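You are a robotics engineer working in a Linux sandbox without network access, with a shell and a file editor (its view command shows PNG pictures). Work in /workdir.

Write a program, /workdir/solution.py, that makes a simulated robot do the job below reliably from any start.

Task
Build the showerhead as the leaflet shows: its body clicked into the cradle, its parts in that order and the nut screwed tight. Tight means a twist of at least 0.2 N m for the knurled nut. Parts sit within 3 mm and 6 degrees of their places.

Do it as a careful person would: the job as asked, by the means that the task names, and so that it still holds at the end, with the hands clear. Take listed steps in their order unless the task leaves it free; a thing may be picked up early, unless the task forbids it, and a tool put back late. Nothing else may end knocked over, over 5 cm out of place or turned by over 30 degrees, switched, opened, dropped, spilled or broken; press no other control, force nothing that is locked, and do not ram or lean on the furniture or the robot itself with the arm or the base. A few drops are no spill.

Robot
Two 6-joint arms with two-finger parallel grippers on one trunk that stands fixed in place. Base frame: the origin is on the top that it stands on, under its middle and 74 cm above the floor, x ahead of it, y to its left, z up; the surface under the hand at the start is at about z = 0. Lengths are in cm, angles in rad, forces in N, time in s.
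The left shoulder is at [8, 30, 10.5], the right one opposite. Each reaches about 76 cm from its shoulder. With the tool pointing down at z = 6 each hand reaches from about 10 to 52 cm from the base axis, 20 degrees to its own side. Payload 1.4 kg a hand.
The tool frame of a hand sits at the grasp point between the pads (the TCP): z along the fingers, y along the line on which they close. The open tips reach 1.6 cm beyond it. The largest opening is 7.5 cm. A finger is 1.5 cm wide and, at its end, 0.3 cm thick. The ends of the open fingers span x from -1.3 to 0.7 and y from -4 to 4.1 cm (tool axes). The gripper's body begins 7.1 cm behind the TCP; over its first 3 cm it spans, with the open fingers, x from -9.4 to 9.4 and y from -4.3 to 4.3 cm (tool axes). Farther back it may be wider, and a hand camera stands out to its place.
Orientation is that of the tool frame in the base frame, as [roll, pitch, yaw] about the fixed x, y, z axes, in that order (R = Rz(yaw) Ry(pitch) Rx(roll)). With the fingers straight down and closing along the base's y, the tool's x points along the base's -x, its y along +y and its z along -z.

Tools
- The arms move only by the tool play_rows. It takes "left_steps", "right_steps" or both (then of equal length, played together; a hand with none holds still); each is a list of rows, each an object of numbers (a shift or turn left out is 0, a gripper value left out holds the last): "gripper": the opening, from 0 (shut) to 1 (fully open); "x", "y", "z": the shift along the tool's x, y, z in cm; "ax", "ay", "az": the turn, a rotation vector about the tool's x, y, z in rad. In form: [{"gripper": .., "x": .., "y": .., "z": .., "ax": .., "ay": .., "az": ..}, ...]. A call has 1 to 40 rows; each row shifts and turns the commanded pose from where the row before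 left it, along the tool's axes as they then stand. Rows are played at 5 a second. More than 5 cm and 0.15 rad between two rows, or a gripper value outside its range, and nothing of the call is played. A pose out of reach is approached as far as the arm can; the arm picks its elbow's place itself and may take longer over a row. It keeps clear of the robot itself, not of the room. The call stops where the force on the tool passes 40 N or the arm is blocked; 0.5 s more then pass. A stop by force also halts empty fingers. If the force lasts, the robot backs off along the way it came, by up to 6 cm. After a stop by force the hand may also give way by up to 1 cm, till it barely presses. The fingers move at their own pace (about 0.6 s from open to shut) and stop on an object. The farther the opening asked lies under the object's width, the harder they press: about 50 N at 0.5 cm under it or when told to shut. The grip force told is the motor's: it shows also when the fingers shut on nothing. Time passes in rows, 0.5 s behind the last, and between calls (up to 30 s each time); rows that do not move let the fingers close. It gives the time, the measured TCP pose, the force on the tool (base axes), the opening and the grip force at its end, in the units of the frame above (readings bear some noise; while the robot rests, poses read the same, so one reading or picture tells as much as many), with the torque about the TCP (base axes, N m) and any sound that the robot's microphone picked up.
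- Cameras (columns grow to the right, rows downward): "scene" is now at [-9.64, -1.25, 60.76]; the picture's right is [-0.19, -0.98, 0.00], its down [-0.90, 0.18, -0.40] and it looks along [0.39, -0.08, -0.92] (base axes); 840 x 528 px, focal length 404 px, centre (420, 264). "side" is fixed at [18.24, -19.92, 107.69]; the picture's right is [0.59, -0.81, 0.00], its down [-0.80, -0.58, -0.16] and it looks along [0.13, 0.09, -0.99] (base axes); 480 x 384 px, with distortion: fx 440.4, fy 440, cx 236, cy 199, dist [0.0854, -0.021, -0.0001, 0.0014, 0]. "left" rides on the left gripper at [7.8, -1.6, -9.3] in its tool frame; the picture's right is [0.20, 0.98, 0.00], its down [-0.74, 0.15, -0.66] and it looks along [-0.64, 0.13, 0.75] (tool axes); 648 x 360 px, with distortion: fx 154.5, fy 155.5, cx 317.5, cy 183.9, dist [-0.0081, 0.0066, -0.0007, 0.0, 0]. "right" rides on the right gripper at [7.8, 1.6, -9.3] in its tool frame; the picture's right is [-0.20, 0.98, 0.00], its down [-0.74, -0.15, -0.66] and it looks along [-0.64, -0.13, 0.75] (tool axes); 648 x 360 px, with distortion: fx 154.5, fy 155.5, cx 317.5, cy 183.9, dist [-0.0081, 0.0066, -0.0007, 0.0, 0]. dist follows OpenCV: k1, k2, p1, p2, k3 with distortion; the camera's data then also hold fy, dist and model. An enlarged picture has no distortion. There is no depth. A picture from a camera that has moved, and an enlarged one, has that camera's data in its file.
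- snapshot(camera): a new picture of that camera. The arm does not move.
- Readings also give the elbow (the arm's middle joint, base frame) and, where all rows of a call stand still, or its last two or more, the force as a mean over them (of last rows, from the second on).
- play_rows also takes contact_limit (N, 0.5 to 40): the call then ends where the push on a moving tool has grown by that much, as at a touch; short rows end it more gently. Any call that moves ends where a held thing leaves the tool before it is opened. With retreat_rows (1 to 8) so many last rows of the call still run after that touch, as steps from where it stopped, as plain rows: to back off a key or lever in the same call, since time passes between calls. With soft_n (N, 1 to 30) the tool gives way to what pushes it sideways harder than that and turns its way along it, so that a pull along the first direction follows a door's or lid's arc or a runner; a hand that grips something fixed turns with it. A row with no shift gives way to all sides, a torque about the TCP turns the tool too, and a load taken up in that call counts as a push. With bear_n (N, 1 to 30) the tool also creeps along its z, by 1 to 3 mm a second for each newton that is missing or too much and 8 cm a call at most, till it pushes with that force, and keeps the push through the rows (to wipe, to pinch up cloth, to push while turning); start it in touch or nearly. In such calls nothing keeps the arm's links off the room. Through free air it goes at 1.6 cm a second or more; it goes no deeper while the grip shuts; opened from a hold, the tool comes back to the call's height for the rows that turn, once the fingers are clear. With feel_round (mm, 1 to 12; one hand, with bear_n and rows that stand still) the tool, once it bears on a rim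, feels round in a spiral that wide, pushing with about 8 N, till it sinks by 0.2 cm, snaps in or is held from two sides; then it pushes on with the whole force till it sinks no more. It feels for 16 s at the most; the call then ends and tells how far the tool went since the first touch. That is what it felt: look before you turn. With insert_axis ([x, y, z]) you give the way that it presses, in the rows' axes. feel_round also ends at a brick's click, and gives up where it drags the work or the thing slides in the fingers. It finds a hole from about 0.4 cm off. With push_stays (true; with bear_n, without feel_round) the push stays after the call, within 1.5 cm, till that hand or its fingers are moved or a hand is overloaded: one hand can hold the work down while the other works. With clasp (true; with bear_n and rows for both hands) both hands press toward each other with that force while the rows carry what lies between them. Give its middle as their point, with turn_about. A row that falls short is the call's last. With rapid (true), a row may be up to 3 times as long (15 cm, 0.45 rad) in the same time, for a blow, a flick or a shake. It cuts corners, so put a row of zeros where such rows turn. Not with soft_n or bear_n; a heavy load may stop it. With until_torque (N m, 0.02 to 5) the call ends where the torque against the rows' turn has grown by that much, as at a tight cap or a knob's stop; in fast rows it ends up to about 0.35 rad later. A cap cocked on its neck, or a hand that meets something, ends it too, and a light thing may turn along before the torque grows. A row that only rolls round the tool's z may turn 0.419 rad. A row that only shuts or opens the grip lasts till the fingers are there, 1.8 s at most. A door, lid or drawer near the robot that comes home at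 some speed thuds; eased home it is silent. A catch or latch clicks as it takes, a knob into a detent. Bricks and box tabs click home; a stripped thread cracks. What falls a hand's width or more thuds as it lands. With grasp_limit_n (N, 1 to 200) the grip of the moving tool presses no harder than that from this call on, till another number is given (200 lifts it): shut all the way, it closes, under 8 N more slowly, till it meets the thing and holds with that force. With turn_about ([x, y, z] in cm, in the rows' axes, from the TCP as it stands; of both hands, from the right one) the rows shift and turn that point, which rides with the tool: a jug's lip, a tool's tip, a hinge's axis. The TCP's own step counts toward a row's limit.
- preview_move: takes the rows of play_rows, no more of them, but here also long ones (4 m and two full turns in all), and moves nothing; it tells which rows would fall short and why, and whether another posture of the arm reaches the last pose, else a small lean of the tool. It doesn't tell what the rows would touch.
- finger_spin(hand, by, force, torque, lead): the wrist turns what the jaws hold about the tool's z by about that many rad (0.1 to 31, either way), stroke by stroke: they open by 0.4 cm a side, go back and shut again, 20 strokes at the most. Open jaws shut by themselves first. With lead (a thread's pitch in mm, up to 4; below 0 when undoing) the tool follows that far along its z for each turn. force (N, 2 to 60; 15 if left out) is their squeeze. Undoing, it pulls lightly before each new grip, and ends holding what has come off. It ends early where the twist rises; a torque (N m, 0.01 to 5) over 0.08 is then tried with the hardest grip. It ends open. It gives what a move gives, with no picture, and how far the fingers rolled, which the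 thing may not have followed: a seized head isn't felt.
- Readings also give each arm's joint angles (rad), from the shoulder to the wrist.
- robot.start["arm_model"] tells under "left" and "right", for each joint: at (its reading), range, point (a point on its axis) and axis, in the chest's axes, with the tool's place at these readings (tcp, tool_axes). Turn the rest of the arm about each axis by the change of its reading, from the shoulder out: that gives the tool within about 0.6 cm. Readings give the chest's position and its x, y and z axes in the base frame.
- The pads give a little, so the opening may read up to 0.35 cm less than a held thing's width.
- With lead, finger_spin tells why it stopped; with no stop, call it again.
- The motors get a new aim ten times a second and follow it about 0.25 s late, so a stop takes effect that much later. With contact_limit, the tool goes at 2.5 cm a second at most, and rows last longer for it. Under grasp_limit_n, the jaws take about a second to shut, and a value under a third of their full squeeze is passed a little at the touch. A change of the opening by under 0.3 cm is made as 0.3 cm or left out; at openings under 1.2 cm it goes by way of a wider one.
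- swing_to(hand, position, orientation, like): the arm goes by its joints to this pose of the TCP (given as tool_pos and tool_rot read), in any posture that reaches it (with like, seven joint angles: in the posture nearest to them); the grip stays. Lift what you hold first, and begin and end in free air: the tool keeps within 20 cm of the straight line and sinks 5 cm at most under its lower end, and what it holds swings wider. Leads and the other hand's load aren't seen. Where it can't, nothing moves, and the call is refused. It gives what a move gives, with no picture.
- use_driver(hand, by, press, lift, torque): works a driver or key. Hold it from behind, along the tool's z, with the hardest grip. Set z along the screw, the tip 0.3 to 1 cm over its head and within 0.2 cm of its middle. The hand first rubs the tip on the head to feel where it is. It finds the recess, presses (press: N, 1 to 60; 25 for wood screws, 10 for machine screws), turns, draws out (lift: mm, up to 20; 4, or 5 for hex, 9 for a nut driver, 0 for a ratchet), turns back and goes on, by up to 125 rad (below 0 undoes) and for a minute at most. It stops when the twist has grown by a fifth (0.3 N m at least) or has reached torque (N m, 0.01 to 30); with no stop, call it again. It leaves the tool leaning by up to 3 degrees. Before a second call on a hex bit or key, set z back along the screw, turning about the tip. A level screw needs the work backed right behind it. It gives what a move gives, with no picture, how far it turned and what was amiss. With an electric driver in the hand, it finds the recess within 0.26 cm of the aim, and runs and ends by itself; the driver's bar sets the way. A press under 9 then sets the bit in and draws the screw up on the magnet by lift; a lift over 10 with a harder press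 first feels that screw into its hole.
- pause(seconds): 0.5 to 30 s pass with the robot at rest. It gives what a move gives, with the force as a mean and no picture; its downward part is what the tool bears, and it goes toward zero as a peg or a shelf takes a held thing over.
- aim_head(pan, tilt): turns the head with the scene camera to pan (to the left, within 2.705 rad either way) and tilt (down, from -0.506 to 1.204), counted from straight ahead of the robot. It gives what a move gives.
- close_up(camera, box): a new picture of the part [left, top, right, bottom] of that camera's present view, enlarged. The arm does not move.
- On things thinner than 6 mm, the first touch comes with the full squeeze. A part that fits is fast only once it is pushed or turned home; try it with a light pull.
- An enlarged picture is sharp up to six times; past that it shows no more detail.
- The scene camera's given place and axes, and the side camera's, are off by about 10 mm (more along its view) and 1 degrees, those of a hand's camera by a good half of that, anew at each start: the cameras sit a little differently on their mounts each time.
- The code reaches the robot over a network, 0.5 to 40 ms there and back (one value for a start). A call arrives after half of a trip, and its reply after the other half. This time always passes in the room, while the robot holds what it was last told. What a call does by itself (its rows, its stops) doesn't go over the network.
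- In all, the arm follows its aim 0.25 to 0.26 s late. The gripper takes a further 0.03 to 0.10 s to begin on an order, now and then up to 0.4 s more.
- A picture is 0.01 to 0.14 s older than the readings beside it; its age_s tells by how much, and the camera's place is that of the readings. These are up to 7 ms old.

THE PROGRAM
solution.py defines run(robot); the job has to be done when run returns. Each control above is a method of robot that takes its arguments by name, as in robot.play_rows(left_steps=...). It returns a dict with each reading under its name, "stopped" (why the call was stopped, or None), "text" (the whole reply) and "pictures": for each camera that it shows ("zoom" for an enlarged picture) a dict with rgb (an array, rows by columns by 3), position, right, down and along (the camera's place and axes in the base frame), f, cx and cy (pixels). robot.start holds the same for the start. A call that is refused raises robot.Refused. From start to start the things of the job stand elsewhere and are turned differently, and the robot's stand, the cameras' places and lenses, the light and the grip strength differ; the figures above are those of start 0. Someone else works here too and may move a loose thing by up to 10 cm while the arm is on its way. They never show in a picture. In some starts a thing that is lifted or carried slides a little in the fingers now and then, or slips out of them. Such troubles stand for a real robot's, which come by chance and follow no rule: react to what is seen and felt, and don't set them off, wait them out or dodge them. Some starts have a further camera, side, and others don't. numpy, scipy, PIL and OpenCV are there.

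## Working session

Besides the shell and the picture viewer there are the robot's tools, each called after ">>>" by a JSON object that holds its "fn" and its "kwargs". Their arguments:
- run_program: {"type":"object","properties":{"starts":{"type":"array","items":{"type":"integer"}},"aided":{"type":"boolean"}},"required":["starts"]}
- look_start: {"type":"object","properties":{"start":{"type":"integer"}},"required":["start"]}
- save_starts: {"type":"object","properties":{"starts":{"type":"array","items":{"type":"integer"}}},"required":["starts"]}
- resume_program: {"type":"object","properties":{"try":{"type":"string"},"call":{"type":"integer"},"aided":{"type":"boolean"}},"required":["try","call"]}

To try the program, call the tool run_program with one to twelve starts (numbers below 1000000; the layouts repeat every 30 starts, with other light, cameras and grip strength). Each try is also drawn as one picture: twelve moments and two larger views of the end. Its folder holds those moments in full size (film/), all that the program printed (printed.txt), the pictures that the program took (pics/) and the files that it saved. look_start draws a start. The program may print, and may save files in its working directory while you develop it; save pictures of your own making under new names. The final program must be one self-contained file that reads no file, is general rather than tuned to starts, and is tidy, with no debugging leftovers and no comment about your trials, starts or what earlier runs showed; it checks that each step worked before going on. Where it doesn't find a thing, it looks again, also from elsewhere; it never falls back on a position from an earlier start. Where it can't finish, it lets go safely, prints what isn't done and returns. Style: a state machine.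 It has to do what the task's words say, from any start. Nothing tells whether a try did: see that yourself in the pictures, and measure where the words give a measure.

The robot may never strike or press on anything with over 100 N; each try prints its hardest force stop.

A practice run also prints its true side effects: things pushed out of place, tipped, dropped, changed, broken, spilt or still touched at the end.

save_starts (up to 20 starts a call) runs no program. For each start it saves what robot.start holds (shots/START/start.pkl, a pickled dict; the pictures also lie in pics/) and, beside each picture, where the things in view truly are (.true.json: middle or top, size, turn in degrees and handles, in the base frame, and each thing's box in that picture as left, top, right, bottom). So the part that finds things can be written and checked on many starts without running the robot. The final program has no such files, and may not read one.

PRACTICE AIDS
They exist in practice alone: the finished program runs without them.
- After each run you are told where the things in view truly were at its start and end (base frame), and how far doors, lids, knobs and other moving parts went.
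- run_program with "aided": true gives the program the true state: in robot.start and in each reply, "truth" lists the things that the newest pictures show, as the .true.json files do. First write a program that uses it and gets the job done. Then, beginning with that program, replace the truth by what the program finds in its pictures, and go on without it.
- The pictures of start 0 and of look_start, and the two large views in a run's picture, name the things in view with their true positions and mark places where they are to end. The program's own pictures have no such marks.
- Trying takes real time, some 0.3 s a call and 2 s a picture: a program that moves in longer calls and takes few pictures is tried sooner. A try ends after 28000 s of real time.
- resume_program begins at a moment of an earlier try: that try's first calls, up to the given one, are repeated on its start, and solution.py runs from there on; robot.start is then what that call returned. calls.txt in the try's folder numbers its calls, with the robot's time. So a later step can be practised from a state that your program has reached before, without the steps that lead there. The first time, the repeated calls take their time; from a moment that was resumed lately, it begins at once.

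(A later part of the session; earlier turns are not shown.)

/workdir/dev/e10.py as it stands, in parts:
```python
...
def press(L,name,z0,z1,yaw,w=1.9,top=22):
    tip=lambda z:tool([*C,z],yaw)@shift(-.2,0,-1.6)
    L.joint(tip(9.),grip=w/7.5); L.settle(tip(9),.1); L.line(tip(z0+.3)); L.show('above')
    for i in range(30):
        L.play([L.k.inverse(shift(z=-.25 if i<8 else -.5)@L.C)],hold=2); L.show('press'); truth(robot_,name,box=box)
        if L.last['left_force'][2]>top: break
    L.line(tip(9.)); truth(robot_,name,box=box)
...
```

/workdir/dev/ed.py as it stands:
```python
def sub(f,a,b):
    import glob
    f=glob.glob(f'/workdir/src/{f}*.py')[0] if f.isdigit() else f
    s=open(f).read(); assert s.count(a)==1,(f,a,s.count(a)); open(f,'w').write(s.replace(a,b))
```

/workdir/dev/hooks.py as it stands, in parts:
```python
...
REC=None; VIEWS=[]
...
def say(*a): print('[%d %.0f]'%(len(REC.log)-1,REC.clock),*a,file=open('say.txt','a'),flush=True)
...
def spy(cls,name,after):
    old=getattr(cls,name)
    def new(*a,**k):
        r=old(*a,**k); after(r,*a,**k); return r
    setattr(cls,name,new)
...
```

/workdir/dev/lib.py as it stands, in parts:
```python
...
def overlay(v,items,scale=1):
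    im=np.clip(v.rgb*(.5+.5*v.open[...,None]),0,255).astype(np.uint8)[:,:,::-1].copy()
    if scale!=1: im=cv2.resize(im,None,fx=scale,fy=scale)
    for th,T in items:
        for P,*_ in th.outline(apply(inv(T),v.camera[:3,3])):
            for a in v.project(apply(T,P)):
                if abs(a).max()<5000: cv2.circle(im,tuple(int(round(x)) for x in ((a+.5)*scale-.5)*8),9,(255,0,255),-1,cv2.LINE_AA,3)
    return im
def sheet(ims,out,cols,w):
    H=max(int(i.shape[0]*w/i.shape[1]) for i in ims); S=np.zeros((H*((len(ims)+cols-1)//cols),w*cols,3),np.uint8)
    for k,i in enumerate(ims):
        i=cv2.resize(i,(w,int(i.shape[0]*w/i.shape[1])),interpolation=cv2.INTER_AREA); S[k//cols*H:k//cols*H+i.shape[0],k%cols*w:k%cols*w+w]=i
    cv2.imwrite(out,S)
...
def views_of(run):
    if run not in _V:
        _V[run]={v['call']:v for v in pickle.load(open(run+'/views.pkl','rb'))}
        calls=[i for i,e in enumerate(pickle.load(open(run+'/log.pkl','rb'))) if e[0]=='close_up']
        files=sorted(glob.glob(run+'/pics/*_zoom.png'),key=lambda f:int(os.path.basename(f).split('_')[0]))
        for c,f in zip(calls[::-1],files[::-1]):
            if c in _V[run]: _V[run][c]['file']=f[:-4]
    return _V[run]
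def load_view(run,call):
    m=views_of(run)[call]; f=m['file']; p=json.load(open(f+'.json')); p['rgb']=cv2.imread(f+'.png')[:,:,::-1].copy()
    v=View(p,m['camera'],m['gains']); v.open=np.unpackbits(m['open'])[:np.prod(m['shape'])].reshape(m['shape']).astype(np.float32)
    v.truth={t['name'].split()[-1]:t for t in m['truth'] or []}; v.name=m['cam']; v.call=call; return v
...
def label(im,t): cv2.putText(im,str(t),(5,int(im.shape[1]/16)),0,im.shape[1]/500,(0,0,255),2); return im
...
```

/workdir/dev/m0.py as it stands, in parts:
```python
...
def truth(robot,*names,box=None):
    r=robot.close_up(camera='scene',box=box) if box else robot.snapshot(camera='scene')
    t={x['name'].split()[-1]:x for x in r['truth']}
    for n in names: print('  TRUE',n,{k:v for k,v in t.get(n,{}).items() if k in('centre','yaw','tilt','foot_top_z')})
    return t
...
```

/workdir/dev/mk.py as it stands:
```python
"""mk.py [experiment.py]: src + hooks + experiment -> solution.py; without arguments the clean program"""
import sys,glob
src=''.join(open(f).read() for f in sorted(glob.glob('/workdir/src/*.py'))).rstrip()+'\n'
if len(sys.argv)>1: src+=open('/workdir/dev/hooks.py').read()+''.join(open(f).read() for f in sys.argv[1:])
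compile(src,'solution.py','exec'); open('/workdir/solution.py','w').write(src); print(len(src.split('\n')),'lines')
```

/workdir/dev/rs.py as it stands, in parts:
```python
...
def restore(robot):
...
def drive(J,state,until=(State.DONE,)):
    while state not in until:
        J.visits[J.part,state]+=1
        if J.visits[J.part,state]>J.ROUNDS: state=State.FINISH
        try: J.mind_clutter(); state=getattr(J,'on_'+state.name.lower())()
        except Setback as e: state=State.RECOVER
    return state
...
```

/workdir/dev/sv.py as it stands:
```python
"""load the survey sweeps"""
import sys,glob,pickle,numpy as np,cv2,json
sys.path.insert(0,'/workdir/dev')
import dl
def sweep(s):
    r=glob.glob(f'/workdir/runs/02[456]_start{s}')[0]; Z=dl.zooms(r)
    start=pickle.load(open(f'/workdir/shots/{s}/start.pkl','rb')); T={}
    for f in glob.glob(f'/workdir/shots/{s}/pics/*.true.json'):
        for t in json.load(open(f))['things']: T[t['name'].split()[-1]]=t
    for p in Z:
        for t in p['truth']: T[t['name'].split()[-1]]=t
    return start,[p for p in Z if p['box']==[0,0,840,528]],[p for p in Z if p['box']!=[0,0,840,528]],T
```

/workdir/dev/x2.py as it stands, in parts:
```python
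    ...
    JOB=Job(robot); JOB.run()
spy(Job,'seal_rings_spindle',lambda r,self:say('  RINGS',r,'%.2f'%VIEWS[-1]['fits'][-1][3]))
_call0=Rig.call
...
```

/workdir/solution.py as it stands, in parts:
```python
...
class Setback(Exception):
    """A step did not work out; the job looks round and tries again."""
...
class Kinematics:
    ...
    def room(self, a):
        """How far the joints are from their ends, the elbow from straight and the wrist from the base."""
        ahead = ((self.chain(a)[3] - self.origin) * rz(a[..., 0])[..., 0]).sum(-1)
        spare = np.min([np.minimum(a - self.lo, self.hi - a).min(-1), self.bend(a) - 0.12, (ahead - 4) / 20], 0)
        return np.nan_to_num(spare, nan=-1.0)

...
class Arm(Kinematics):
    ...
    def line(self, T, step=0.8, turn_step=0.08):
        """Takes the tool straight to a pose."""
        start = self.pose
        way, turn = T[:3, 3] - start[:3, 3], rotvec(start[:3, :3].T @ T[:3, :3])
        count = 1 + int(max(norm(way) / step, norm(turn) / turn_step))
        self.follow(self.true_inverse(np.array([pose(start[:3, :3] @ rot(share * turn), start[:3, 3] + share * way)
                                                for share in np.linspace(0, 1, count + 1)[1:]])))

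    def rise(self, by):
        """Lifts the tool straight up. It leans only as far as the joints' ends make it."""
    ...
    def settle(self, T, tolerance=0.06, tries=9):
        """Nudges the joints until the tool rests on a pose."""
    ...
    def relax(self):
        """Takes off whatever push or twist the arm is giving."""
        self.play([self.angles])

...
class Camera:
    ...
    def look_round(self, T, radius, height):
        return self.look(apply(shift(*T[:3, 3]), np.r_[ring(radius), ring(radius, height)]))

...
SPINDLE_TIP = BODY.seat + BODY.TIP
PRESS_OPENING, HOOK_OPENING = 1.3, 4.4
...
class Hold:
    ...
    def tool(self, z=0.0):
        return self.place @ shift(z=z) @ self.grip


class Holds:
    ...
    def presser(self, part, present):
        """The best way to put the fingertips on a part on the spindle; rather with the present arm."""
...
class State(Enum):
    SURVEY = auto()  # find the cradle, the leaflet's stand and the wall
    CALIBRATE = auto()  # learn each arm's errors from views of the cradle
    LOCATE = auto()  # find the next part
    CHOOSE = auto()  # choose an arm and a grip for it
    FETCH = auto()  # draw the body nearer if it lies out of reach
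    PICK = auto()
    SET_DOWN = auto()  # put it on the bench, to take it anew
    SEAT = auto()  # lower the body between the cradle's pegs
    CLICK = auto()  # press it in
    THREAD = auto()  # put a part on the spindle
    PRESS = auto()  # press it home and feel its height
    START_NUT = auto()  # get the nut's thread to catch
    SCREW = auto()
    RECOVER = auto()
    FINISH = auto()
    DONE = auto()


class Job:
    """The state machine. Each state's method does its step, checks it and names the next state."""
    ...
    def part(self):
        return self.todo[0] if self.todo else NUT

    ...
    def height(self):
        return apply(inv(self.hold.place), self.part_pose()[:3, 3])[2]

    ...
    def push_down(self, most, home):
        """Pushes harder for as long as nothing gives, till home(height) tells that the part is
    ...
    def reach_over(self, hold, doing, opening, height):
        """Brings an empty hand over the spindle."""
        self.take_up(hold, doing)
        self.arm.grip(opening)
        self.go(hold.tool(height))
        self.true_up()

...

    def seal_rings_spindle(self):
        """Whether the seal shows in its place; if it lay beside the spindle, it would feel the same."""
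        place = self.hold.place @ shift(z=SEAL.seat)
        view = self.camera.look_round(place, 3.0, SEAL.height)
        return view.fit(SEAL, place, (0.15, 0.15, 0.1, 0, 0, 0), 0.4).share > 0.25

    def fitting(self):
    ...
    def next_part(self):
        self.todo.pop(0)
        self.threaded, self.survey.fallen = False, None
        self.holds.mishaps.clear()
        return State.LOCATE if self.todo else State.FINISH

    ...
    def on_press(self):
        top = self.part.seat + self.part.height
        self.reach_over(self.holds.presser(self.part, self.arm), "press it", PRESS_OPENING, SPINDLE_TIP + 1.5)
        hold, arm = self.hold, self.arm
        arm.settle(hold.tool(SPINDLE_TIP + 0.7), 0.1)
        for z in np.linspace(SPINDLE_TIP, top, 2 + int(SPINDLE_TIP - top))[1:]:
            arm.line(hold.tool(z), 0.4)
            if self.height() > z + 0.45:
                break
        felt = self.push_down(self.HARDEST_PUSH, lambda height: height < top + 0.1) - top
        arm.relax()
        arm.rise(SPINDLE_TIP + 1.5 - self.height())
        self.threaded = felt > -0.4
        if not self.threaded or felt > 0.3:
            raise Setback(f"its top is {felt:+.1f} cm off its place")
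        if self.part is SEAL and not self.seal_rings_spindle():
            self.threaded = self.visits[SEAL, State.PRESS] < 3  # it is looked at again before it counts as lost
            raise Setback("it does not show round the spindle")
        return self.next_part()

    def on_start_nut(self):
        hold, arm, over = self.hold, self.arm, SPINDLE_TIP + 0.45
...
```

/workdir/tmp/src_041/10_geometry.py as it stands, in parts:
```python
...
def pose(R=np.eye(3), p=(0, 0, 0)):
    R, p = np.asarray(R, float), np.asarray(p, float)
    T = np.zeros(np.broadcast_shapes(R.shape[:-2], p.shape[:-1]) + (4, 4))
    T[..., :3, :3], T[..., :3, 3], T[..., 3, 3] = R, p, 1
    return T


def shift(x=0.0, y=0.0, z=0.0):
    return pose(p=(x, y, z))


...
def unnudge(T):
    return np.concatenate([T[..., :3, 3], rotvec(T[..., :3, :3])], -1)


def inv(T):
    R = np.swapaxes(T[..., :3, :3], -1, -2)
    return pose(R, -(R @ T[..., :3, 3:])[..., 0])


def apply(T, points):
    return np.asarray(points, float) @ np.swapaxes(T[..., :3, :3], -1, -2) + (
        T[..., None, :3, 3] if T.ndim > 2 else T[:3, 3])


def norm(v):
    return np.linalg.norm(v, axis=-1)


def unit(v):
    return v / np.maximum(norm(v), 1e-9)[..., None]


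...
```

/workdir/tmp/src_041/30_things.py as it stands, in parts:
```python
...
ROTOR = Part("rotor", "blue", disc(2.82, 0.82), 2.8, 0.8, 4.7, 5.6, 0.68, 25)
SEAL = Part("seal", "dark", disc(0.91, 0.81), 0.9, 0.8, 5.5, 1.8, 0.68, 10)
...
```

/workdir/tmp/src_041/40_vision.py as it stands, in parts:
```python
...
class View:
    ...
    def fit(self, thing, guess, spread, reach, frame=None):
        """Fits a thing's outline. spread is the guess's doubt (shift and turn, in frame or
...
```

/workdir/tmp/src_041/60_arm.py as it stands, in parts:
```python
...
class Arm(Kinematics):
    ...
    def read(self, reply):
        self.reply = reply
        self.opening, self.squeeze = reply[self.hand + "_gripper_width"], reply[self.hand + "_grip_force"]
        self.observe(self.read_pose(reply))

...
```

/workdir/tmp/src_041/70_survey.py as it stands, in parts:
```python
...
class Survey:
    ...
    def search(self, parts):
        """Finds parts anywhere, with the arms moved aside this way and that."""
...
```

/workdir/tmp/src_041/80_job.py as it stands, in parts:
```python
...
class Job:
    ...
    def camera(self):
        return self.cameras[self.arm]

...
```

```bash
cd /workdir/dev; cat > cock.py <<'E'
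from lib import *
import re
def cases(pats=('039','040')):
    for pat in pats:
      for run in sorted(glob.glob(f'/workdir/runs/{pat}_*')):
        L=open(run+'/say.txt').read().split('\n')
        for i,l in enumerate(L):
            if 'RINGS' in l and 'none' not in l:
                c=int(l.split()[0][1:]); V=views_of(run)[c]; v=load_view(run,c)
                if 'fits' in V: place=V['fits'][-1][1]
                else: place=shift(*map(float,re.search(r'DONE seal \[([^\]]*)\]',L[i+1])[1].split()))
                yield run,c,v,place
if __name__=='__main__':
    ims=[]
    for run,c,v,place in cases():
            tr=v.truth
            base=place@shift(z=ROTOR.seat-SEAL.seat)
            r=v.fit(ROTOR,base,(0.2,0.2,0.15,0,0,0),0.4)
            P=r.pose@shift(z=SEAL.seat-ROTOR.seat)
            flatfit=v.fit(SEAL,P,(0.15,0.15,0.03,0,0,0),0.4)
            f=v.fit(SEAL,P,(0.05,0.05,0.3,0.2,0.2,0),0.5,P@shift(z=0.4))
            d=unnudge(inv(P@shift(z=.4))@f.pose@shift(z=.4))
            e=unit((v.camera[:3,3]-P[:3,3])*(1,1,0)); o=(flatfit.pose-P)[:3,3]
            print(run[14:],c,'true',tr['seal']['tilt'],tr['seal']['centre'][2],'| rotor %.2f'%r.share,apply(inv(base),r.pose[:3,3]),'| flat %.2f'%flatfit.share,np.array([o@e,np.cross(e,o)[2]]),'| free %.2f'%f.share,d[:3],np.degrees(d[3:5]).round())
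            ims.append(label(overlay(v,[(ROTOR,r.pose),(SEAL,f.pose)]),f"{run[-3:]}:{tr['seal']['tilt']}"))
    sheet(ims,'/workdir/tmp/a.png',4,330)
E
python cock.py
```

```text
039_start106 659 true 0 5.9 | rotor 0.79 [ 0.11 -0.   -0.04] | flat 0.82 [0.1  0.06] | free 0.78 [-0.03 -0.07 -0.11] [0. 1.]
039_start33 650 true 0 5.9 | rotor 0.79 [0.11 0.02 0.03] | flat 0.82 [0.1  0.01] | free 0.81 [-0.04 -0.03 -0.08] [-0.  1.]
039_start58 652 true 0 5.9 | rotor 0.81 [0.1  0.02 0.02] | flat 0.73 [ 0.05 -0.04] | free 0.75 [-0.02  0.04 -0.08] [ 1. -0.]
039_start61 654 true 0 5.9 | rotor 0.86 [ 0.01 -0.08  0.04] | flat 0.80 [-0.04 -0.  ] | free 0.80 [ 0.04 -0.02 -0.02] [-0. -1.]
039_start69 647 true 0 5.9 | rotor 0.79 [ 0.11 -0.02 -0.07] | flat 0.81 [ 0.11 -0.02] | free 0.81 [-0.05 -0.01 -0.1 ] [ 1. -0.]
039_start73 680 true 0 5.9 | rotor 0.68 [ 0.1  -0.04 -0.1 ] | flat 0.80 [0.09 0.01] | free 0.81 [-0.04 -0.02 -0.07] [-0. -1.]
039_start74 665 true 0 5.9 | rotor 0.64 [-0.03  0.14  0.05] | flat 0.72 [0.03 0.06] | free 0.77 [ 0.02 -0.06 -0.03] [-0. -0.]
039_start76 653 true 0 5.9 | rotor 0.82 [ 0.15  0.01 -0.07] | flat 0.78 [0.08 0.05] | free 0.80 [-0.01 -0.05 -0.1 ] [ 0. -1.]
039_start85 683 true 0 5.9 | rotor 0.82 [ 0.02  0.08 -0.11] | flat 0.82 [0.11 0.05] | free 0.82 [ 0.01 -0.06 -0.12] [1. 0.]
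039_start86 752 true 18 6.2 | rotor 0.67 [ 0.05  0.03 -0.12] | flat 0.69 [-0.24  0.09] | free 0.78 [ 0.05 -0.05  0.29] [13.  6.]
039_start89 670 true 0 5.9 | rotor 0.62 [ 0.04 -0.18 -0.14] | flat 0.78 [ 0.06 -0.02] | free 0.80 [-0.    0.02 -0.08] [ 0. -0.]
039_start90 646 true 0 5.9 | rotor 0.88 [-0.06  0.03 -0.08] | flat 0.67 [0.01 0.05] | free 0.70 [ 0.05 -0.02 -0.06] [ 1. -1.]
040_start62 675 true 0 5.9 | rotor 0.62 [ 0.09  0.   -0.01] | flat 0.69 [ 0.08 -0.01] | free 0.69 [-0.04  0.01 -0.06] [ 0. -0.]
040_start63 650 true 0 5.9 | rotor 0.93 [-0.04  0.02  0.04] | flat 0.81 [-0.02  0.08] | free 0.81 [ 0.01 -0.08 -0.02] [-0.  0.]
040_start64 785 true 19 6.2 | rotor 0.65 [ 0.01 -0.05  0.01] | flat 0.71 [-0.22  0.1 ] | free 0.77 [ 0.02 -0.09  0.25] [12. 12.]
040_start65 731 true 0 5.9 | rotor 0.65 [ 0.02 -0.05 -0.01] | flat 0.80 [0.13 0.01] | free 0.80 [-0.06  0.   -0.14] [1. 1.]
040_start66 641 true 0 5.9 | rotor 0.75 [ 0.11 -0.04 -0.03] | flat 0.81 [ 0.11 -0.06] | free 0.82 [-0.05  0.05 -0.12] [-0.  0.]
040_start67 609 true 0 5.9 | rotor 0.85 [ 0.05 -0.09 -0.1 ] | flat 0.77 [ 0.04 -0.05] | free 0.77 [-0.    0.05 -0.06] [ 1. -3.]
040_start68 653 true 0 5.9 | rotor 0.68 [ 0.07 -0.04 -0.09] | flat 0.76 [0.08 0.08] | free 0.74 [-0.04 -0.07 -0.11] [0. 1.]
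040_start70 607 true 0 5.9 | rotor 0.67 [ 0.03 -0.14 -0.03] | flat 0.73 [0.01 0.03] | free 0.76 [ 0.   -0.03 -0.03] [-0.  0.]
040_start71 613 true 0 5.9 | rotor 0.82 [ 0.15  0.   -0.06] | flat 0.78 [ 0.11 -0.04] | free 0.80 [-0.05  0.03 -0.12] [0. 0.]
040_start77 1188 true 0 5.9 | rotor 0.83 [ 0.08 -0.02 -0.04] | flat 0.77 [ 0.09 -0.  ] | free 0.78 [-0.03 -0.01 -0.1 ] [-0.  0.]
040_start83 637 true 0 5.9 | rotor 0.86 [-0.04 -0.16 -0.08] | flat 0.73 [-0.03 -0.04] | free 0.73 [ 0.01  0.04 -0.  ] [0. 1.]
040_start87 647 true 0 5.9 | rotor 0.62 [ 0.04 -0.05 -0.07] | flat 0.80 [ 0.1  -0.02] | free 0.80 [-0.05  0.03 -0.08] [0. 0.]
```

View /workdir/tmp/a.png

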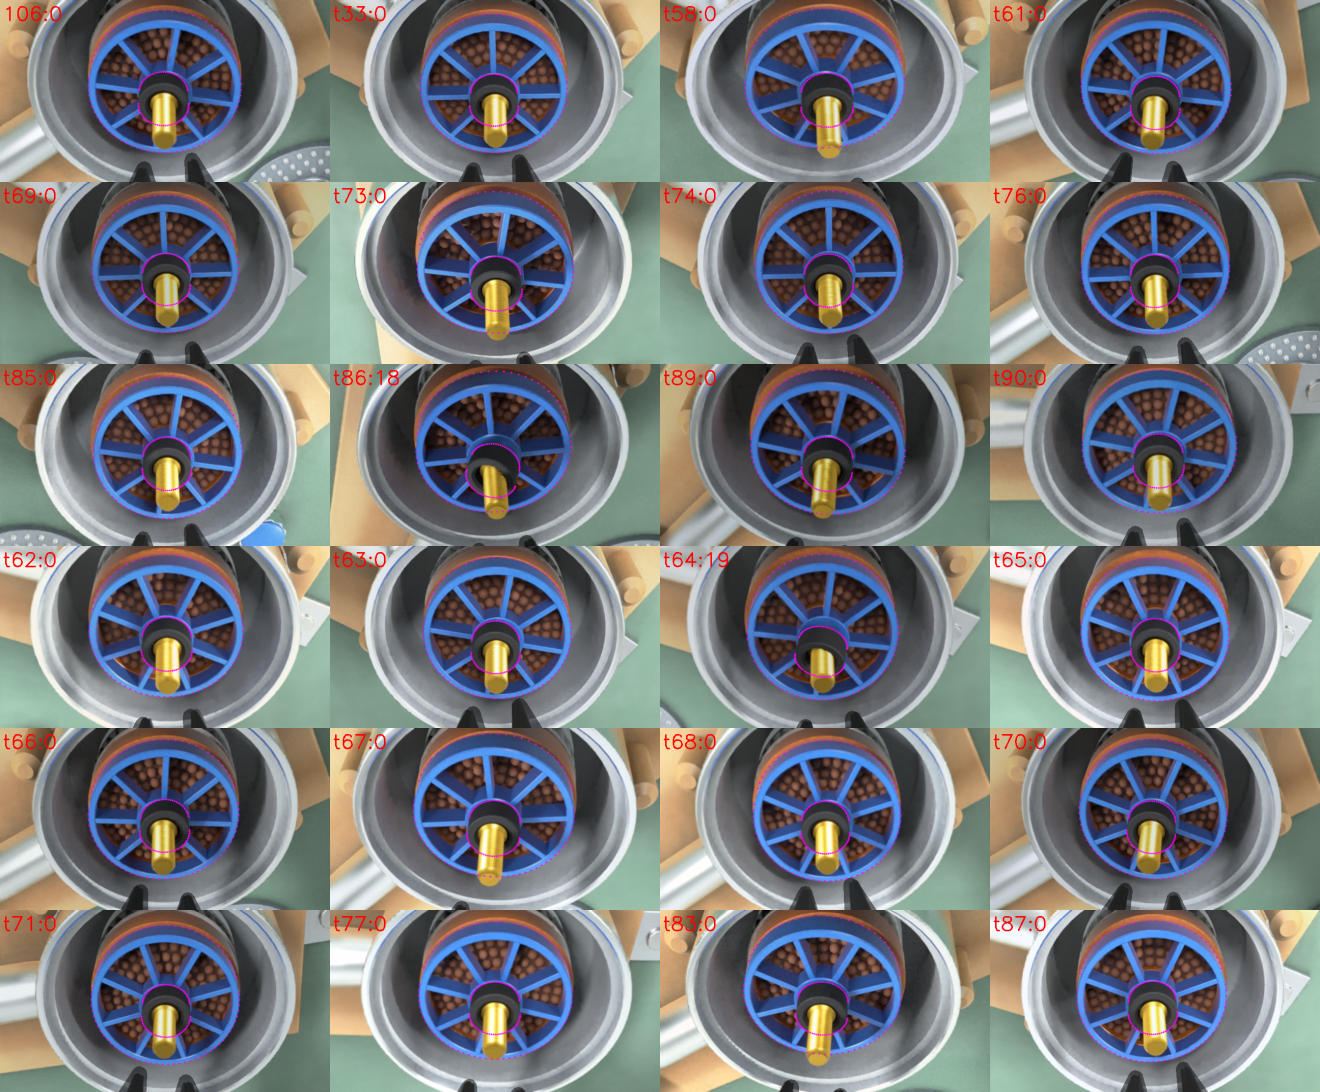

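```bash
cd /workdir/dev; cat > cock2.py <<'E'
from cock import *
for run,c,v,place in cases():
    out=[]
    for sp in ((0.15,0.15,0.15,0.2,0.2,0),(0.1,0.1,0.2,0.15,0.15,0)):
        f=v.fit(SEAL,place,sp,0.5,place@shift(z=0.4))
        d=unnudge(inv(place@shift(z=.4))@f.pose@shift(z=.4))
        out+=['| %.2f'%f.share,d[:3],'lean %2.0f'%np.degrees(norm(d[3:5]))]
    print(run[14:],'true %2d'%v.truth['seal']['tilt'],*out)
E
python cock2.py; echo; cat rs.py; for f in x3 x4 x5 x6 x7; do echo "## $f"; cat $f.py | head -40; done
```

```text
039_start106 true  0 | 0.80 [ 0.04 -0.08 -0.1 ] lean  1 | 0.82 [ 0.05 -0.08 -0.11] lean  1
039_start33 true  0 | 0.82 [ 0.03 -0.03  0.01] lean  2 | 0.82 [ 0.04 -0.03  0.01] lean  1
039_start58 true  0 | 0.74 [ 0.06  0.05 -0.03] lean  1 | 0.74 [ 0.05  0.04 -0.02] lean  1
039_start61 true  0 | 0.80 [ 0.08 -0.11 -0.02] lean  1 | 0.80 [ 0.07 -0.11 -0.01] lean  1
039_start69 true  0 | 0.81 [ 0.02 -0.07 -0.08] lean  1 | 0.81 [ 0.03 -0.06 -0.1 ] lean  0
039_start73 true  0 | 0.81 [ 0.   -0.07 -0.09] lean  1 | 0.81 [ 0.01 -0.07 -0.1 ] lean  1
039_start74 true  0 | 0.72 [-0.02  0.07  0.04] lean  0 | 0.75 [-0.02  0.07  0.05] lean  0
039_start76 true  0 | 0.79 [ 0.1  -0.05 -0.11] lean  1 | 0.80 [ 0.1  -0.05 -0.11] lean  1
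039_start85 true  0 | 0.82 [-0.   -0.02 -0.17] lean  0 | 0.82 [ 0.   -0.01 -0.18] lean  1
039_start86 true 18 | 0.78 [ 0.17 -0.01  0.1 ] lean 16 | 0.81 [ 0.13 -0.02  0.14] lean 14
039_start89 true  0 | 0.81 [-0.02 -0.1  -0.11] lean  3 | 0.80 [-0.02 -0.1  -0.12] lean  3
039_start90 true  0 | 0.68 [-0.01  0.01 -0.13] lean  0 | 0.70 [-0.01  0.01 -0.15] lean  1
040_start62 true  0 | 0.70 [0.   0.03 0.  ] lean  1 | 0.70 [ 0.    0.03 -0.  ] lean  1
040_start63 true  0 | 0.79 [-0.02 -0.06 -0.01] lean  1 | 0.79 [-0.02 -0.07 -0.01] lean  1
040_start64 true 19 | 0.78 [ 0.09 -0.15  0.17] lean 16 | 0.79 [ 0.07 -0.15  0.22] lean 13
040_start65 true  0 | 0.80 [-0.1  -0.03 -0.06] lean  2 | 0.80 [-0.09 -0.04 -0.07] lean  1
040_start66 true  0 | 0.82 [ 0.01  0.   -0.08] lean  1 | 0.82 [ 0.02  0.   -0.09] lean  1
040_start67 true  0 | 0.76 [ 0.02 -0.05 -0.12] lean  2 | 0.76 [ 0.02 -0.05 -0.13] lean  2
040_start68 true  0 | 0.74 [-0.   -0.11 -0.15] lean  1 | 0.74 [ 0.   -0.11 -0.15] lean  1
040_start70 true  0 | 0.73 [ 0.03 -0.17 -0.04] lean  1 | 0.72 [ 0.03 -0.17 -0.05] lean  0
040_start71 true  0 | 0.78 [ 0.05  0.02 -0.09] lean  1 | 0.77 [ 0.05  0.02 -0.09] lean  1
040_start77 true  0 | 0.78 [ 0.01 -0.03 -0.08] lean  3 | 0.77 [ 0.01 -0.03 -0.08] lean  2
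040_start83 true  0 | 0.73 [ 0.   -0.11 -0.1 ] lean  1 | 0.71 [ 0.01 -0.11 -0.11] lean  0
040_start87 true  0 | 0.80 [-0.04 -0.02 -0.09] lean  1 | 0.80 [-0.03 -0.02 -0.1 ] lean  1

"""rs.py run start part: writes tmp/state.py with restore(robot) -> Job, as it was after that part"""
import sys,pickle,base64,re,zlib
run=f'/workdir/runs/{int(sys.argv[1]):03d}_start{sys.argv[2]}'; part=sys.argv[3]
st=pickle.load(open(f'{run}/state_{part}.pkl','rb')); start=pickle.load(open(f'/workdir/shots/{int(sys.argv[2])%30}/start.pkl','rb'))
start={k:v for k,v in start.items() if k!='truth'}|{k:v for k,v in pickle.load(open(run+'/log.pkl','rb'))[0][2].items() if k!='truth'}
import json,glob
for n,p in start['pictures'].items():
    p['rgb']=p['rgb'].shape
    f=glob.glob(f'{run}/pics/000_{n}.json')
    if f: p.update({k:v for k,v in json.load(open(f[0])).items() if k in p and k!='rgb'})
call=[l for l in open(run+'/say.txt') if f'DONE {part}' in l][0].split()[0][1:]
open('/workdir/tmp/state.py','w').write(f'''
def restore(robot):
    global JOB
    import base64,zlib
    st,start=pickle.loads(zlib.decompress(base64.b64decode({base64.b64encode(zlib.compress(pickle.dumps((st,start))))!r})))
    for p in start['pictures'].values(): p['rgb']=np.zeros(p['rgb'],np.uint8)
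    now=robot.pause(seconds=.5); robot.start=start|{{k:v for k,v in now.items() if k!='pictures'}}; robot.log[0]=('start',{{}},{{k:v for k,v in robot.start.items() if k!='pictures'}})
    J=JOB=Job(robot); TH={{t.name:t for t in STEPS+(CRADLE,LEAFLET)}}
    J.room.places={{TH[k]:v for k,v in st['places'].items()}}; J.room.walls=[Solid(*w) for w in st['walls']]; J.room.bench=st['bench']; J.survey.cells=st['cells']
    J.survey.head.seat=st['seat']; J.survey.head.gains=st['gains'][2]
    for i,a in enumerate(J.rig.arms):
        a.sync(); a.errors=st['errors'][i]; c=J.cameras[a]=HandCamera(J.rig,a); c.mount=st['mounts'][i]; c.gains=st['gains'][i]
    J.holds.arms=[a for a in J.rig.arms if abs(a.errors-a.PRIOR).max()>0]; J.todo=list(STEPS[STEPS.index(TH[{part!r}])+1:])
    arm=min(J.rig.arms,key=lambda a:norm(a.pose[:3,3]-J.cradle[:3,3])); J.hold=Hold(0,arm,np.eye(4),arm.pose)
    return J
def drive(J,state,until=(State.DONE,)):
    while state not in until:
        J.visits[J.part,state]+=1
        if J.visits[J.part,state]>J.ROUNDS: state=State.FINISH
        try: J.mind_clutter(); state=getattr(J,'on_'+state.name.lower())()
        except Setback as e: state=State.RECOVER
    return state
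''')
print('try',run[9:],'call',call)
## x3
def go(robot):
    J=restore(robot); drive(J,State.LOCATE,(State.START_NUT,State.DONE))
    hold,arm,over=J.hold,J.arm,SPINDLE_TIP+.45
    J.line_up(SPINDLE_TIP+1.8,over); centred=hold.place
    def tell(t):
        peek(); n=REC.truth['nut']; say(t,'h %.2f'%J.height(),'xy',apply(inv(centred),J.part_pose()[:3,3])[:2],'true',n['centre'],n['foot_top_z'],n.get('tilt'),'plate',REC.truth['plate']['centre'],'w',arm.opening,'tw',arm.twist,J.rig.sounds[-1:])
    for offset in (.5,.35,.22,-.22,.0):
        hold.place=centred@shift(x=offset); arm.line(hold.tool(over+.3)); arm.settle(hold.tool(over)); tell('offset %.2f'%offset)
        arm.line(hold.tool(J.NUT_START-.2),.2); tell(' down')
        hold.place=hold.place@flat(0,0,-1.2); arm.line(hold.tool(J.NUT_START-.3)); tell(' turned')
        before=J.height(); arm.bear(hold.tool(),-5); tell(' pulled')
        if J.height()<before+.45:
            arm.relax(); hold.place=hold.place@flat(0,0,1.6); arm.line(hold.tool(J.NUT_START+.1)); arm.bear(hold.tool(),-5); tell(' undone')
            if J.height()<before+.45: break
        try: J.regard_grip()
        except Setback as e: say(e)
## x4
RNG=None; DROPS=Counter()
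def plan(part):
    n=DROPS[part.name]
    if part is BODY: return ('route','over','low')[int(RNG.integers(3))] if n<3 else None
    if n==0:
        DROPS[part.name]+=RNG.random()<0.6
        if DROPS[part.name]==0: return ('route','over')[int(RNG.integers(2))]
    return None
def drop(J,kind):
    DROPS[J.part.name]+=1
    P=J.part_pose(); J.arm.grip(J.part.width+1.2); J.rig.call('pause',seconds=.5); J.arm.grip(J.part.width-.3 if J.part is SEAL else 0,J.part.squeeze); peek()
    T=true_pose_of(J.part); t=REC.truth.get(J.part.name,{})
    say('  DROP',J.part.name,kind,'from',apply(inv(J.cradle),P[:3,3]),'to',None if T is None else apply(inv(J.cradle),T[:3,3]),'tilt',t.get('tilt'),'w',J.arm.opening)
    raise Setback('the held thing left the tool')
_lu=Job.line_up
def line_up(self,above,height):
    kind=plan(self.part)
    if kind=='route':
        costs,frames=self.holds.at_work(self.arm,self.part,[self.hold.grip])
        if np.isfinite(costs[0]):
            self.hold.place=frames[0]
            load=[placed(inv(self.hold.grip),b) for b in balls_of(self.part)]
            way=self.room.route(self.arm,self.arm.true_inverse(self.hold.tool(above)),load)
            last=([self.arm.angles]+way)[-2]
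            self.arm.travel(way[:-1]+[last+RNG.uniform(.3,.97)*(way[-1]-last)])
            drop(self,kind)
    r=_lu(self,above,height)
    if r and kind=='low': self.arm.line(self.hold.tool(4.3),.25)
    if r and kind: drop(self,kind)
    return r
Job.line_up=line_up
def go(robot):
    global JOB,RNG
    RNG=np.random.default_rng(int(robot.start['pictures']['scene']['rgb'].sum()))
    JOB=Job(robot); JOB.run()
## x5
N=[0]; MODES=[(.3,10,10),(.25,10,4)]
_grip0=Arm.grip
def mode(): return MODES[N[0]%len(MODES)]
def grip(self,opening,force=200):
    if JOB.part is SEAL and force==SEAL.squeeze: opening,force=SEAL.width-mode()[0],mode()[1]
    _grip0(self,opening,force)
Arm.grip=grip
_lu=Job.line_up
def line_up(self,above,height):
    if self.part is SEAL: self.rig.call('play_rows',**{self.arm.hand+'_steps':[{},{}]},grasp_limit_n=mode()[2]); say('  MODE',mode())
    return _lu(self,above,height)
Job.line_up=line_up
_th=Job.on_thread
def on_thread(self):
    if self.part is not SEAL: return State.FINISH
    say('== THREAD seal')
    part,hold,arm=self.part,self.hold,self.arm
    if N[0]>=6: return State.FINISH
    try:
        if not self.line_up(SPINDLE_TIP+1.8,SPINDLE_TIP+.45): return State.SET_DOWN
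        arm.line(hold.tool(SPINDLE_TIP-1.1),.25)
        view=self.regard_grip()
        if self.height()>SPINDLE_TIP-.4 or not self.spindle_shows_through(view): raise Setback('it did not go onto the spindle')
    except Setback as e: say('!! SETBACK',e); raise
    finally: N[0]+=1
    arm.line(hold.tool(SPINDLE_TIP+1.5),.4)
    if not self.fingers_full(): return State.FINISH
    return State.SET_DOWN
Job.on_thread=on_thread
_call=Rig.call
def call(self,name,**k):
    r=_call(self,name,**k)
    if 'as far as the arm can' in r['text']: say('  SHORT',[l for l in r['text'].split('\n') if 'as far as' in l],JOB.arm.angles)
    return r
Rig.call=call
def go(robot):
    global JOB
    JOB=Job(robot); tr={t['name'].split()[-1]:t for t in robot.start['truth']}
    JOB.todo=[BODY,SEAL]
    if abs(robot.start['chest position'][2])>0 and 'leaflet' in tr and abs(tr['leaflet']['yaw']+46)<3: JOB.todo=[BODY,FILTER]; JOB.ROUNDS=4
## x6
def go(robot):
    rig=Rig(robot); room=Room(rig.arms); R=np.random.default_rng(5); out=[]
    L,A=rig.arms
    for a in rig.arms: a.sync()
    L.travel([np.array([1.2,0,0,-.4,0,0])]); A.travel([np.array([.5,-.1,.1,-.4,0,0])])
    for opening,N in ((7.5,700),(3.0,300)):
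        A.grip(opening); n=0
        while n<N:
            p=R.uniform((-8,-28,1.5),(20,10,14)); T=pose(rz(R.uniform(-PI,PI))@ry(-R.uniform(-.45,.75))@DOWN,p); a=A.inverse(T)
            if not A.room(a)>.07: continue
            hand=placed(T,np.concatenate(hand_balls(A.side,opening))); up,fore=link_balls(*A.chain(a)[:4]); balls=np.r_[hand,fore,up[2:]]
            g=min(gap_to([Balls(np.r_[MAST,MAST_FOOT])],balls),gap_to([Balls(A.base_ball)],hand))
            if not -1<g<4.5: continue
            n+=1; mid=A.inverse(shift(12,0,4)@T)
            if not A.room(mid)>.03: mid=A.angles
            path=np.r_[np.linspace(A.angles,mid,6)[1:],np.linspace(mid,a,7)[1:]]; rows=[]; c=A.command
            for q in path:
                s=unnudge(inv(c)@A.forward(q)); s=np.r_[s[:3].round(2),s[3:].round(4)]; c=c@nudge(s); rows.append(dict(zip(('x','y','z','ax','ay','az'),s.tolist())))
            try: t=robot.r.preview_move(right_steps=rows)['text']
            except robot.Refused as e: t='REFUSED '+str(e)
            out.append((opening,path,t))
    pickle.dump(out,open('prev.pkl','wb'))
## x7
def go(robot):
    rig=Rig(robot); room=Room(rig.arms); room.clutter=1.7; out=[]
    L,A=rig.arms
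    for a in rig.arms: a.sync()
    L.travel([np.array([1.2,0,0,-.4,0,0])]); A.travel([np.array([.5,-.1,.1,-.4,0,0])])
    for name,part,xy in (('16f',FILTER,(1.9,-17.4)),('14r',ROTOR,(18.3,-28.3)),('3n',NUT,(13.6,-22.3)),('0r',ROTOR,(-8.8,-6.6))):
        A.grip(open_for(part)); solids=room.obstacles(A,parked=True)
        for tilt in TILTS:
            for turn in TURNS:
                T=flat(*xy,turn)@grip_of(part,tilt)
                a=A.true_inverse(np.array([shift(z=z)@T for z in (4,1.5,0)]))
                if not A.room(a).min()>.05: continue
                g,own=[x.min() for x in room.gaps(A,a,open_for(part),solids)]
                if own<-1.5 or g<-.3: continue
                try: way=room.route(A,a[0])
                except Setback: way=[a[0]]
                ends=np.r_[[A.angles],way]; path=np.concatenate([np.linspace(p,q,28//len(way)+1)[1:] for p,q in zip(ends,ends[1:])]); n=len(path)
                path=np.r_[path,a[1:],A.true_inverse(np.array([shift(*d)@T for d in ring(.5,count=4)]))]
                if not np.isfinite(path).all(): continue
                steps=unnudge(inv(np.r_[[A.command],A.forward(path[:-1])])@A.forward(path))
                try: t=robot.r.preview_move(right_steps=[dict(zip(('x','y','z','ax','ay','az'),s)) for s in steps.tolist()])['text']
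                except robot.Refused as e: t='REFUSED '+str(e)
                out.append((name,tilt,turn,g,own,n,t,a[-1]))
    pickle.dump(out,open('prev.pkl','wb'))
```

```bash
cd /workdir; sed -n '2074,2147p' solution.py; sed -n '1892,1934p' solution.py; sed -n '925,1005p' solution.py
```

```text
            foot = max(NUT.seat, self.NUT_START - self.NUT_LEAD * self.turned)
            hold.place = start
            arm.line(hold.tool(foot), turn_step=0.13)
            arm.settle(hold.tool(foot), 0.1, 4)
            arm.grip(0, NUT.squeeze)
            self.threaded = self.fingers_full()
            if not self.threaded:
                raise Setback("it is not on the spindle")
            angle = twist = 0.0
            while angle < stroke - 0.05 and twist < self.TIGHT:
                step = min(stroke - angle, 1.0 if self.turned < 0.75 * thread else 0.2 if twist < 0.1 else 0.08)
                angle, self.turned = angle + step, self.turned + step
                hold.place = start @ flat(0, 0, -angle)
                arm.line(hold.tool(foot - 0.05), turn_step=0.12)
                twist = arm.twist - max(np.median(twists), 0.1)
                twists.append(arm.twist)
            arm.relax()
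            arm.grip(NUT.width + 1.2)
            if twist >= self.TIGHT:
                if self.turned < 0.7 * thread:
                    raise Setback("it binds before it is home")
                arm.rise(SPINDLE_TIP + 1.5 - self.height())
                return self.next_part()
        raise Setback("it does not come tight")

    def on_recover(self):
        """Frees the hand and finds out from where to go on."""
        if not len(self.room.bench):
            return State.SURVEY
        if not self.holds.arms:
            return State.CALIBRATE
        if not self.hold:
            return State.LOCATE
        arm = self.arm
        self.holds.mishaps += [(arm, arm.pose), (arm, self.hold.tool())]
        arm.relax()
        if self.held and not self.fingers_full() and not self.threaded:
            self.survey.fallen = self.part
            off_axis = norm((self.part_pose() - self.cradle)[:2, 3])
            self.threaded = self.part is not BODY and off_axis < 1.0  # it may have slipped onto the spindle
        self.held = self.held and self.fingers_full() and not self.threaded
        self.mind_clutter()
        if not self.held:
            arm.grip(arm.opening + 0.6)
        over_work = norm(arm.pose[:2, 3] - self.cradle[:2, 3]) < 7
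        arm.rise(max(12.0 * over_work, 10.0 * (self.part is BODY), self.room.clutter + 3.5) - arm.pose[2, 3])
        if self.held:
            again = self.part not in (SEAL, NUT) and self.visits[self.part, State.RECOVER] % 2
            return self.fitting() if again else State.SET_DOWN
        if self.threaded:
            return State.SCREW if self.part is NUT else State.PRESS
        self.survey.park(arm)
        return State.LOCATE

    def on_finish(self):
        """Puts down what is still held, takes the hands away and tells how far the job got."""
        if self.held:
            with suppress(*FAULTS):
                self.on_set_down()
        if self.held:
            with suppress(*FAULTS):
                self.hold.place = self.part_pose()
                self.push_down(4, lambda _: False)
                self.let_go(1.2, self.height() + 6.0)
        if len(self.room.bench):
            for arm in self.rig.arms:
                with suppress(*FAULTS):
                    self.survey.park(arm)
        print("not done: " + ", ".join(part.name for part in self.todo) if self.todo else "the showerhead is built")
        return State.DONE


def run(robot):
    Job(robot).run()
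        self.holds.arms = [arm for arm, camera in self.cameras.items() if self.survey.calibrate(camera)]
        if not self.holds.arms:
            raise Setback("no hand camera sees the cradle well")
        return State.LOCATE

    def on_locate(self):
        if not self.survey.locate(self.part, [self.cameras[arm] for arm in self.holds.arms]):
            raise Setback("it is not in sight")
        return State.CHOOSE

    def on_choose(self):
        part, barred = self.part, self.holds.barred
        barred.clear()
        while len(barred) < 40:
            hold, self.spot = self.holds.choose(part, self.room.places[part])
            if part is BODY and not np.isfinite(hold.cost):
                return State.FETCH
            self.take_up(hold, "take it")
            self.arm.grip(open_for(part))
            if self.within_reach():
                return State.PICK
            barred.append(hold)
        raise Setback("the arm finds no way to it")

    def on_fetch(self):
        place = self.room.places[BODY]
        hold, pull = self.holds.hook(place)
        self.take_up(hold, "reach it")
        arm = self.arm
        arm.grip(HOOK_OPENING)
        self.go(hold.tool(3.0))
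        sureness, seen = self.survey.examine(self.camera, BODY, place)
        if sureness > 0.5:
            hold.place[:3, 3] = seen[:3, 3]
        arm.settle(hold.tool(2.0), 0.2, 4)
        arm.line(hold.tool(), 0.4)
        arm.line(shift(*pull) @ hold.tool(), 0.5)
        arm.rise(4.0)
        self.room.places[BODY] = shift(*pull) @ place
        self.survey.park(arm)
        del self.room.places[BODY]
        return State.LOCATE

                rows.append((dict(zip(self.ROW, step.tolist())), command))
        rows += [({}, command)] * hold
        for first in range(0, len(rows), 40):
            steps, commands = zip(*rows[first:first + 40])
            reply = self.rig.call("play_rows", **{self.hand + "_steps": list(steps)})
            self.command = commands[-1]
            if reply["stopped"] or "as far as the arm can" in reply["text"]:
                self.command = self.read_pose(reply)
                self.sync()
                raise Setback(reply["stopped"] or f"the {self.hand} arm fell short")

    def permitted(self, corners):
        """Whether the robot, which guards against meeting itself, would let the arm go from corner to corner."""
        ends = np.r_[[self.angles], corners]
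        tools = self.forward(np.concatenate([np.linspace(a, b, 40 // len(corners) + 1)[1:]
                                             for a, b in zip(ends, ends[1:])]))
        rows = [dict(zip(self.ROW, step)) for step in unnudge(inv(np.r_[[self.command], tools[:-1]]) @ tools).tolist()]
        with suppress(Setback):
            return "fall short" not in self.rig.call("preview_move", **{self.hand + "_steps": rows})["text"]
        return True

    def follow(self, path, hold=2):
        """Takes the joints along a path, aiming ahead of it by their friction."""
        steps = np.diff(np.r_[[self.angles], path], axis=0)
        ways = np.clip(steps / (0.03 * abs(steps).max(1, keepdims=True) + 1e-9), -1, 1)
        self.play([angles + 0.9 * way * self.friction(angles) for angles, way in zip(path, ways)], hold)

    def travel(self, corners):
        """Goes from corner to corner, straight in the joints."""
        for goal in corners:
            distance = norm(self.forward(goal)[:3, 3] - self.forward(self.angles)[:3, 3])
            count = 1 + int(max(abs(goal - self.angles).max() / 0.1, distance / 3))
            self.follow(np.linspace(self.angles, goal, count + 1)[1:], hold=1)
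        self.sync()

    def line(self, T, step=0.8, turn_step=0.08):
        """Takes the tool straight to a pose."""
        start = self.pose
        way, turn = T[:3, 3] - start[:3, 3], rotvec(start[:3, :3].T @ T[:3, :3])
        count = 1 + int(max(norm(way) / step, norm(turn) / turn_step))
        self.follow(self.true_inverse(np.array([pose(start[:3, :3] @ rot(share * turn), start[:3, 3] + share * way)
                                                for share in np.linspace(0, 1, count + 1)[1:]])))

    def rise(self, by):
        """Lifts the tool straight up. It leans only as far as the joints' ends make it."""
        start, across = self.pose, rz(self.angles[0])[:, 1]
        leans = np.array([rot(angle * across) @ start[:3, :3] for angle in sorted(np.linspace(-1, 1, 101), key=abs)])
        path = []
        for z in np.linspace(0, max(by, 0), 1 + int(np.ceil(max(by, 0) / 0.6)))[1:]:
            options = self.true_inverse(pose(leans, start[:3, 3] + z * UP))
            path += list(options[self.room(options) > min(0.03, self.room(self.angles))][:1])
        if path:
            self.follow(np.array(path))

    def offset(self, T):
        """The tool's shift and turn from a pose, and how the joints change them."""
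        def error(angles):
            now = self.true_pose(angles, self.slack)
            return np.r_[now[:3, 3] - T[:3, 3], rotvec(now[:3, :3] @ T[:3, :3].T)]
        return jacobian(error, self.angles)

    def settle(self, T, tolerance=0.06, tries=9):
        """Nudges the joints until the tool rests on a pose."""
        extra = np.zeros((2, 6))  # what each joint has fallen short by, in either direction
        for _ in range(tries):
            error, J = self.offset(T)
            turned = norm(error[3:]) > 0.022
            if norm(error[:3]) < tolerance and not turned:
                break
            wanted = -np.linalg.solve(J, error) * turned
            wanted[3:] *= abs(wanted[3:]) > 0.003
            wanted[:3] = -np.linalg.solve(J[:3, :3], error[:3] + J[:3, 3:] @ wanted[3:])
            wanted[:3] *= abs(wanted[:3]) * norm(J[:3, :3].T) > 0.45 * tolerance
            before, friction, way = self.angles, self.friction(self.angles), np.sign(wanted)
            which = (way > 0).astype(int), np.arange(6)
            idle = np.clip(self.aim - before, -friction / 2, friction / 2)
            self.play([before + np.where(way, wanted + way * (0.8 * friction + extra[which]), idle)])
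            moved = (self.angles - before) * way
            short = abs(wanted) - moved
            extra[which] += np.where((moved < 0.0004) & (way != 0), np.maximum(short, 0.1 * friction), short)
```

```bash
cd /workdir; python dev/mk.py; cmp solution.py tmp/solution_final_041.py && echo src-is-final; python - <<'E'
import sys; sys.path.insert(0,'dev')
from ed import sub
sub('80','''    PRESS = auto()  # press it home and feel its height
''','''    PRESS = auto()  # press it home and feel its height
    LEVEL = auto()  # look at the seal, and press it flat if it sits cocked
''')
sub('80','''    def seal_rings_spindle(self):
        """Whether the seal shows in its place; if it lay beside the spindle, it would feel the same."""
        place = self.hold.place @ shift(z=SEAL.seat)
        view = self.camera.look_round(place, 3.0, SEAL.height)
        return view.fit(SEAL, place, (0.15, 0.15, 0.1, 0, 0, 0), 0.4).share > 0.25
''','''    def press(self):
        """Presses on the part with a fingertip on each side of the spindle. Gives how far over
        its place the part's top is felt."""
        hold, arm, top = self.hold, self.arm, self.part.seat + self.part.height
        arm.settle(hold.tool(SPINDLE_TIP + 0.7), 0.1)
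        for z in np.linspace(SPINDLE_TIP, top, 2 + int(SPINDLE_TIP - top))[1:]:
            arm.line(hold.tool(z), 0.4)
            if self.height() > z + 0.45:
                break
        felt = self.push_down(self.HARDEST_PUSH, lambda height: height < top + 0.1) - top
        arm.relax()
        arm.rise(SPINDLE_TIP + 1.5 - self.height())
        return felt

    def lean_of_seal(self):
        """How the seal leans, in the axes of the hold's place; None if it does not show round the spindle."""
        place = self.hold.place @ shift(z=SEAL.seat)
        view = self.camera.look_round(place, 3.0, SEAL.height)
        if view.fit(SEAL, place, (0.15, 0.15, 0.1, 0, 0, 0), 0.4).share < 0.25:
            return None
        fit = view.fit(SEAL, place, (0.15, 0.15, 0.15, 0.2, 0.2, 0), 0.5, place @ shift(z=SEAL.height / 2))
        return (inv(place) @ fit.pose)[:2, 2]
''')
sub('80','''        top = self.part.seat + self.part.height
        self.reach_over(self.holds.presser(self.part, self.arm), "press it", PRESS_OPENING, SPINDLE_TIP + 1.5)
        hold, arm = self.hold, self.arm
        arm.settle(hold.tool(SPINDLE_TIP + 0.7), 0.1)
        for z in np.linspace(SPINDLE_TIP, top, 2 + int(SPINDLE_TIP - top))[1:]:
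            arm.line(hold.tool(z), 0.4)
            if self.height() > z + 0.45:
                break
        felt = self.push_down(self.HARDEST_PUSH, lambda height: height < top + 0.1) - top
        arm.relax()
        arm.rise(SPINDLE_TIP + 1.5 - self.height())
        self.threaded = felt > -0.4
        if not self.threaded or felt > 0.3:
            raise Setback(f"its top is {felt:+.1f} cm off its place")
        if self.part is SEAL and not self.seal_rings_spindle():
            self.threaded = self.visits[SEAL, State.PRESS] < 3  # it is looked at again before it counts as lost
            raise Setback("it does not show round the spindle")
        return self.next_part()
''','''        self.reach_over(self.holds.presser(self.part, self.arm), "press it", PRESS_OPENING, SPINDLE_TIP + 1.5)
        felt = self.press()
        self.threaded = felt > -0.4
        if not self.threaded or felt > 0.3:
            raise Setback(f"its top is {felt:+.1f} cm off its place")
        return State.LEVEL if self.part is SEAL else self.next_part()

    def on_level(self):
        """The seal feels much the same if it sits cocked, or lies beside the spindle."""
        lean = self.lean_of_seal()
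        if lean is None:
            self.threaded = self.visits[SEAL, State.PRESS] < 3  # it is looked at again before it counts as lost
            raise Setback("it does not show round the spindle")
        if norm(lean) < 0.1 or self.visits[SEAL, State.LEVEL] > 4:  # the plate cannot go home without flattening it
            return self.next_part()
        self.hold.grip = shift(x=-0.35 * unit(lean)[0]) @ self.hold.grip
        self.press()
        return State.LEVEL
''')
sub('dev/x2.py',"""spy(Job,'seal_rings_spindle',lambda r,self:say('  RINGS',r,'%.2f'%VIEWS[-1]['fits'][-1][3]))""",
"""spy(Job,'lean_of_seal',lambda r,self:say('  LEAN',None if r is None else np.degrees(r).round(),np.array([f[3] for f in VIEWS[-1]['fits']]),'true',REC.truth.get('seal',{}).get('tilt'),REC.truth.get('seal',{}).get('centre')))
spy(Job,'press',lambda r,self:say('  felt %.2f'%r))""")
E
cat > dev/x8.py <<'E'
OFF=0.0
_ro=Job.reach_over
def _ro2(self,hold,*a):
    _ro(self,hold,*a)
    if self.visits[SEAL,State.PRESS]==1: self.hold.grip=shift(x=OFF)@self.hold.grip
Job.reach_over=_ro2
def go(robot):
    J=restore(robot); J.room.places.pop(SEAL,None); J.threaded=True
    drive(J,State.PRESS,(State.LOCATE,State.FINISH,State.DONE))
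    print(''.join(l for l in open('say.txt') if any(k in l for k in ('LEAN','felt','bear','!!','DONE'))))
E
grep -n "def unit" -A3 src/*.py; python dev/rs.py 40 64 rotor; grep "== PRESS seal" runs/040_start6[467]/say.txt runs/039_start86/say.txt; python dev/mk.py dev/x2.py tmp/state.py dev/x8.py
```

```text
2148 lines
src-is-final
src/10_geometry.py:74:def unit(v):
src/10_geometry.py-75-    return v / np.maximum(norm(v), 1e-9)[..., None]
src/10_geometry.py-76-
src/10_geometry.py-77-
try runs/040_start64 call 699
runs/040_start64/say.txt:[765 814] == PRESS seal
runs/040_start66/say.txt:[620 663] == PRESS seal
runs/040_start67/say.txt:[587 648] == PRESS seal
runs/039_start86/say.txt:[733 750] == PRESS seal
2317 lines
```

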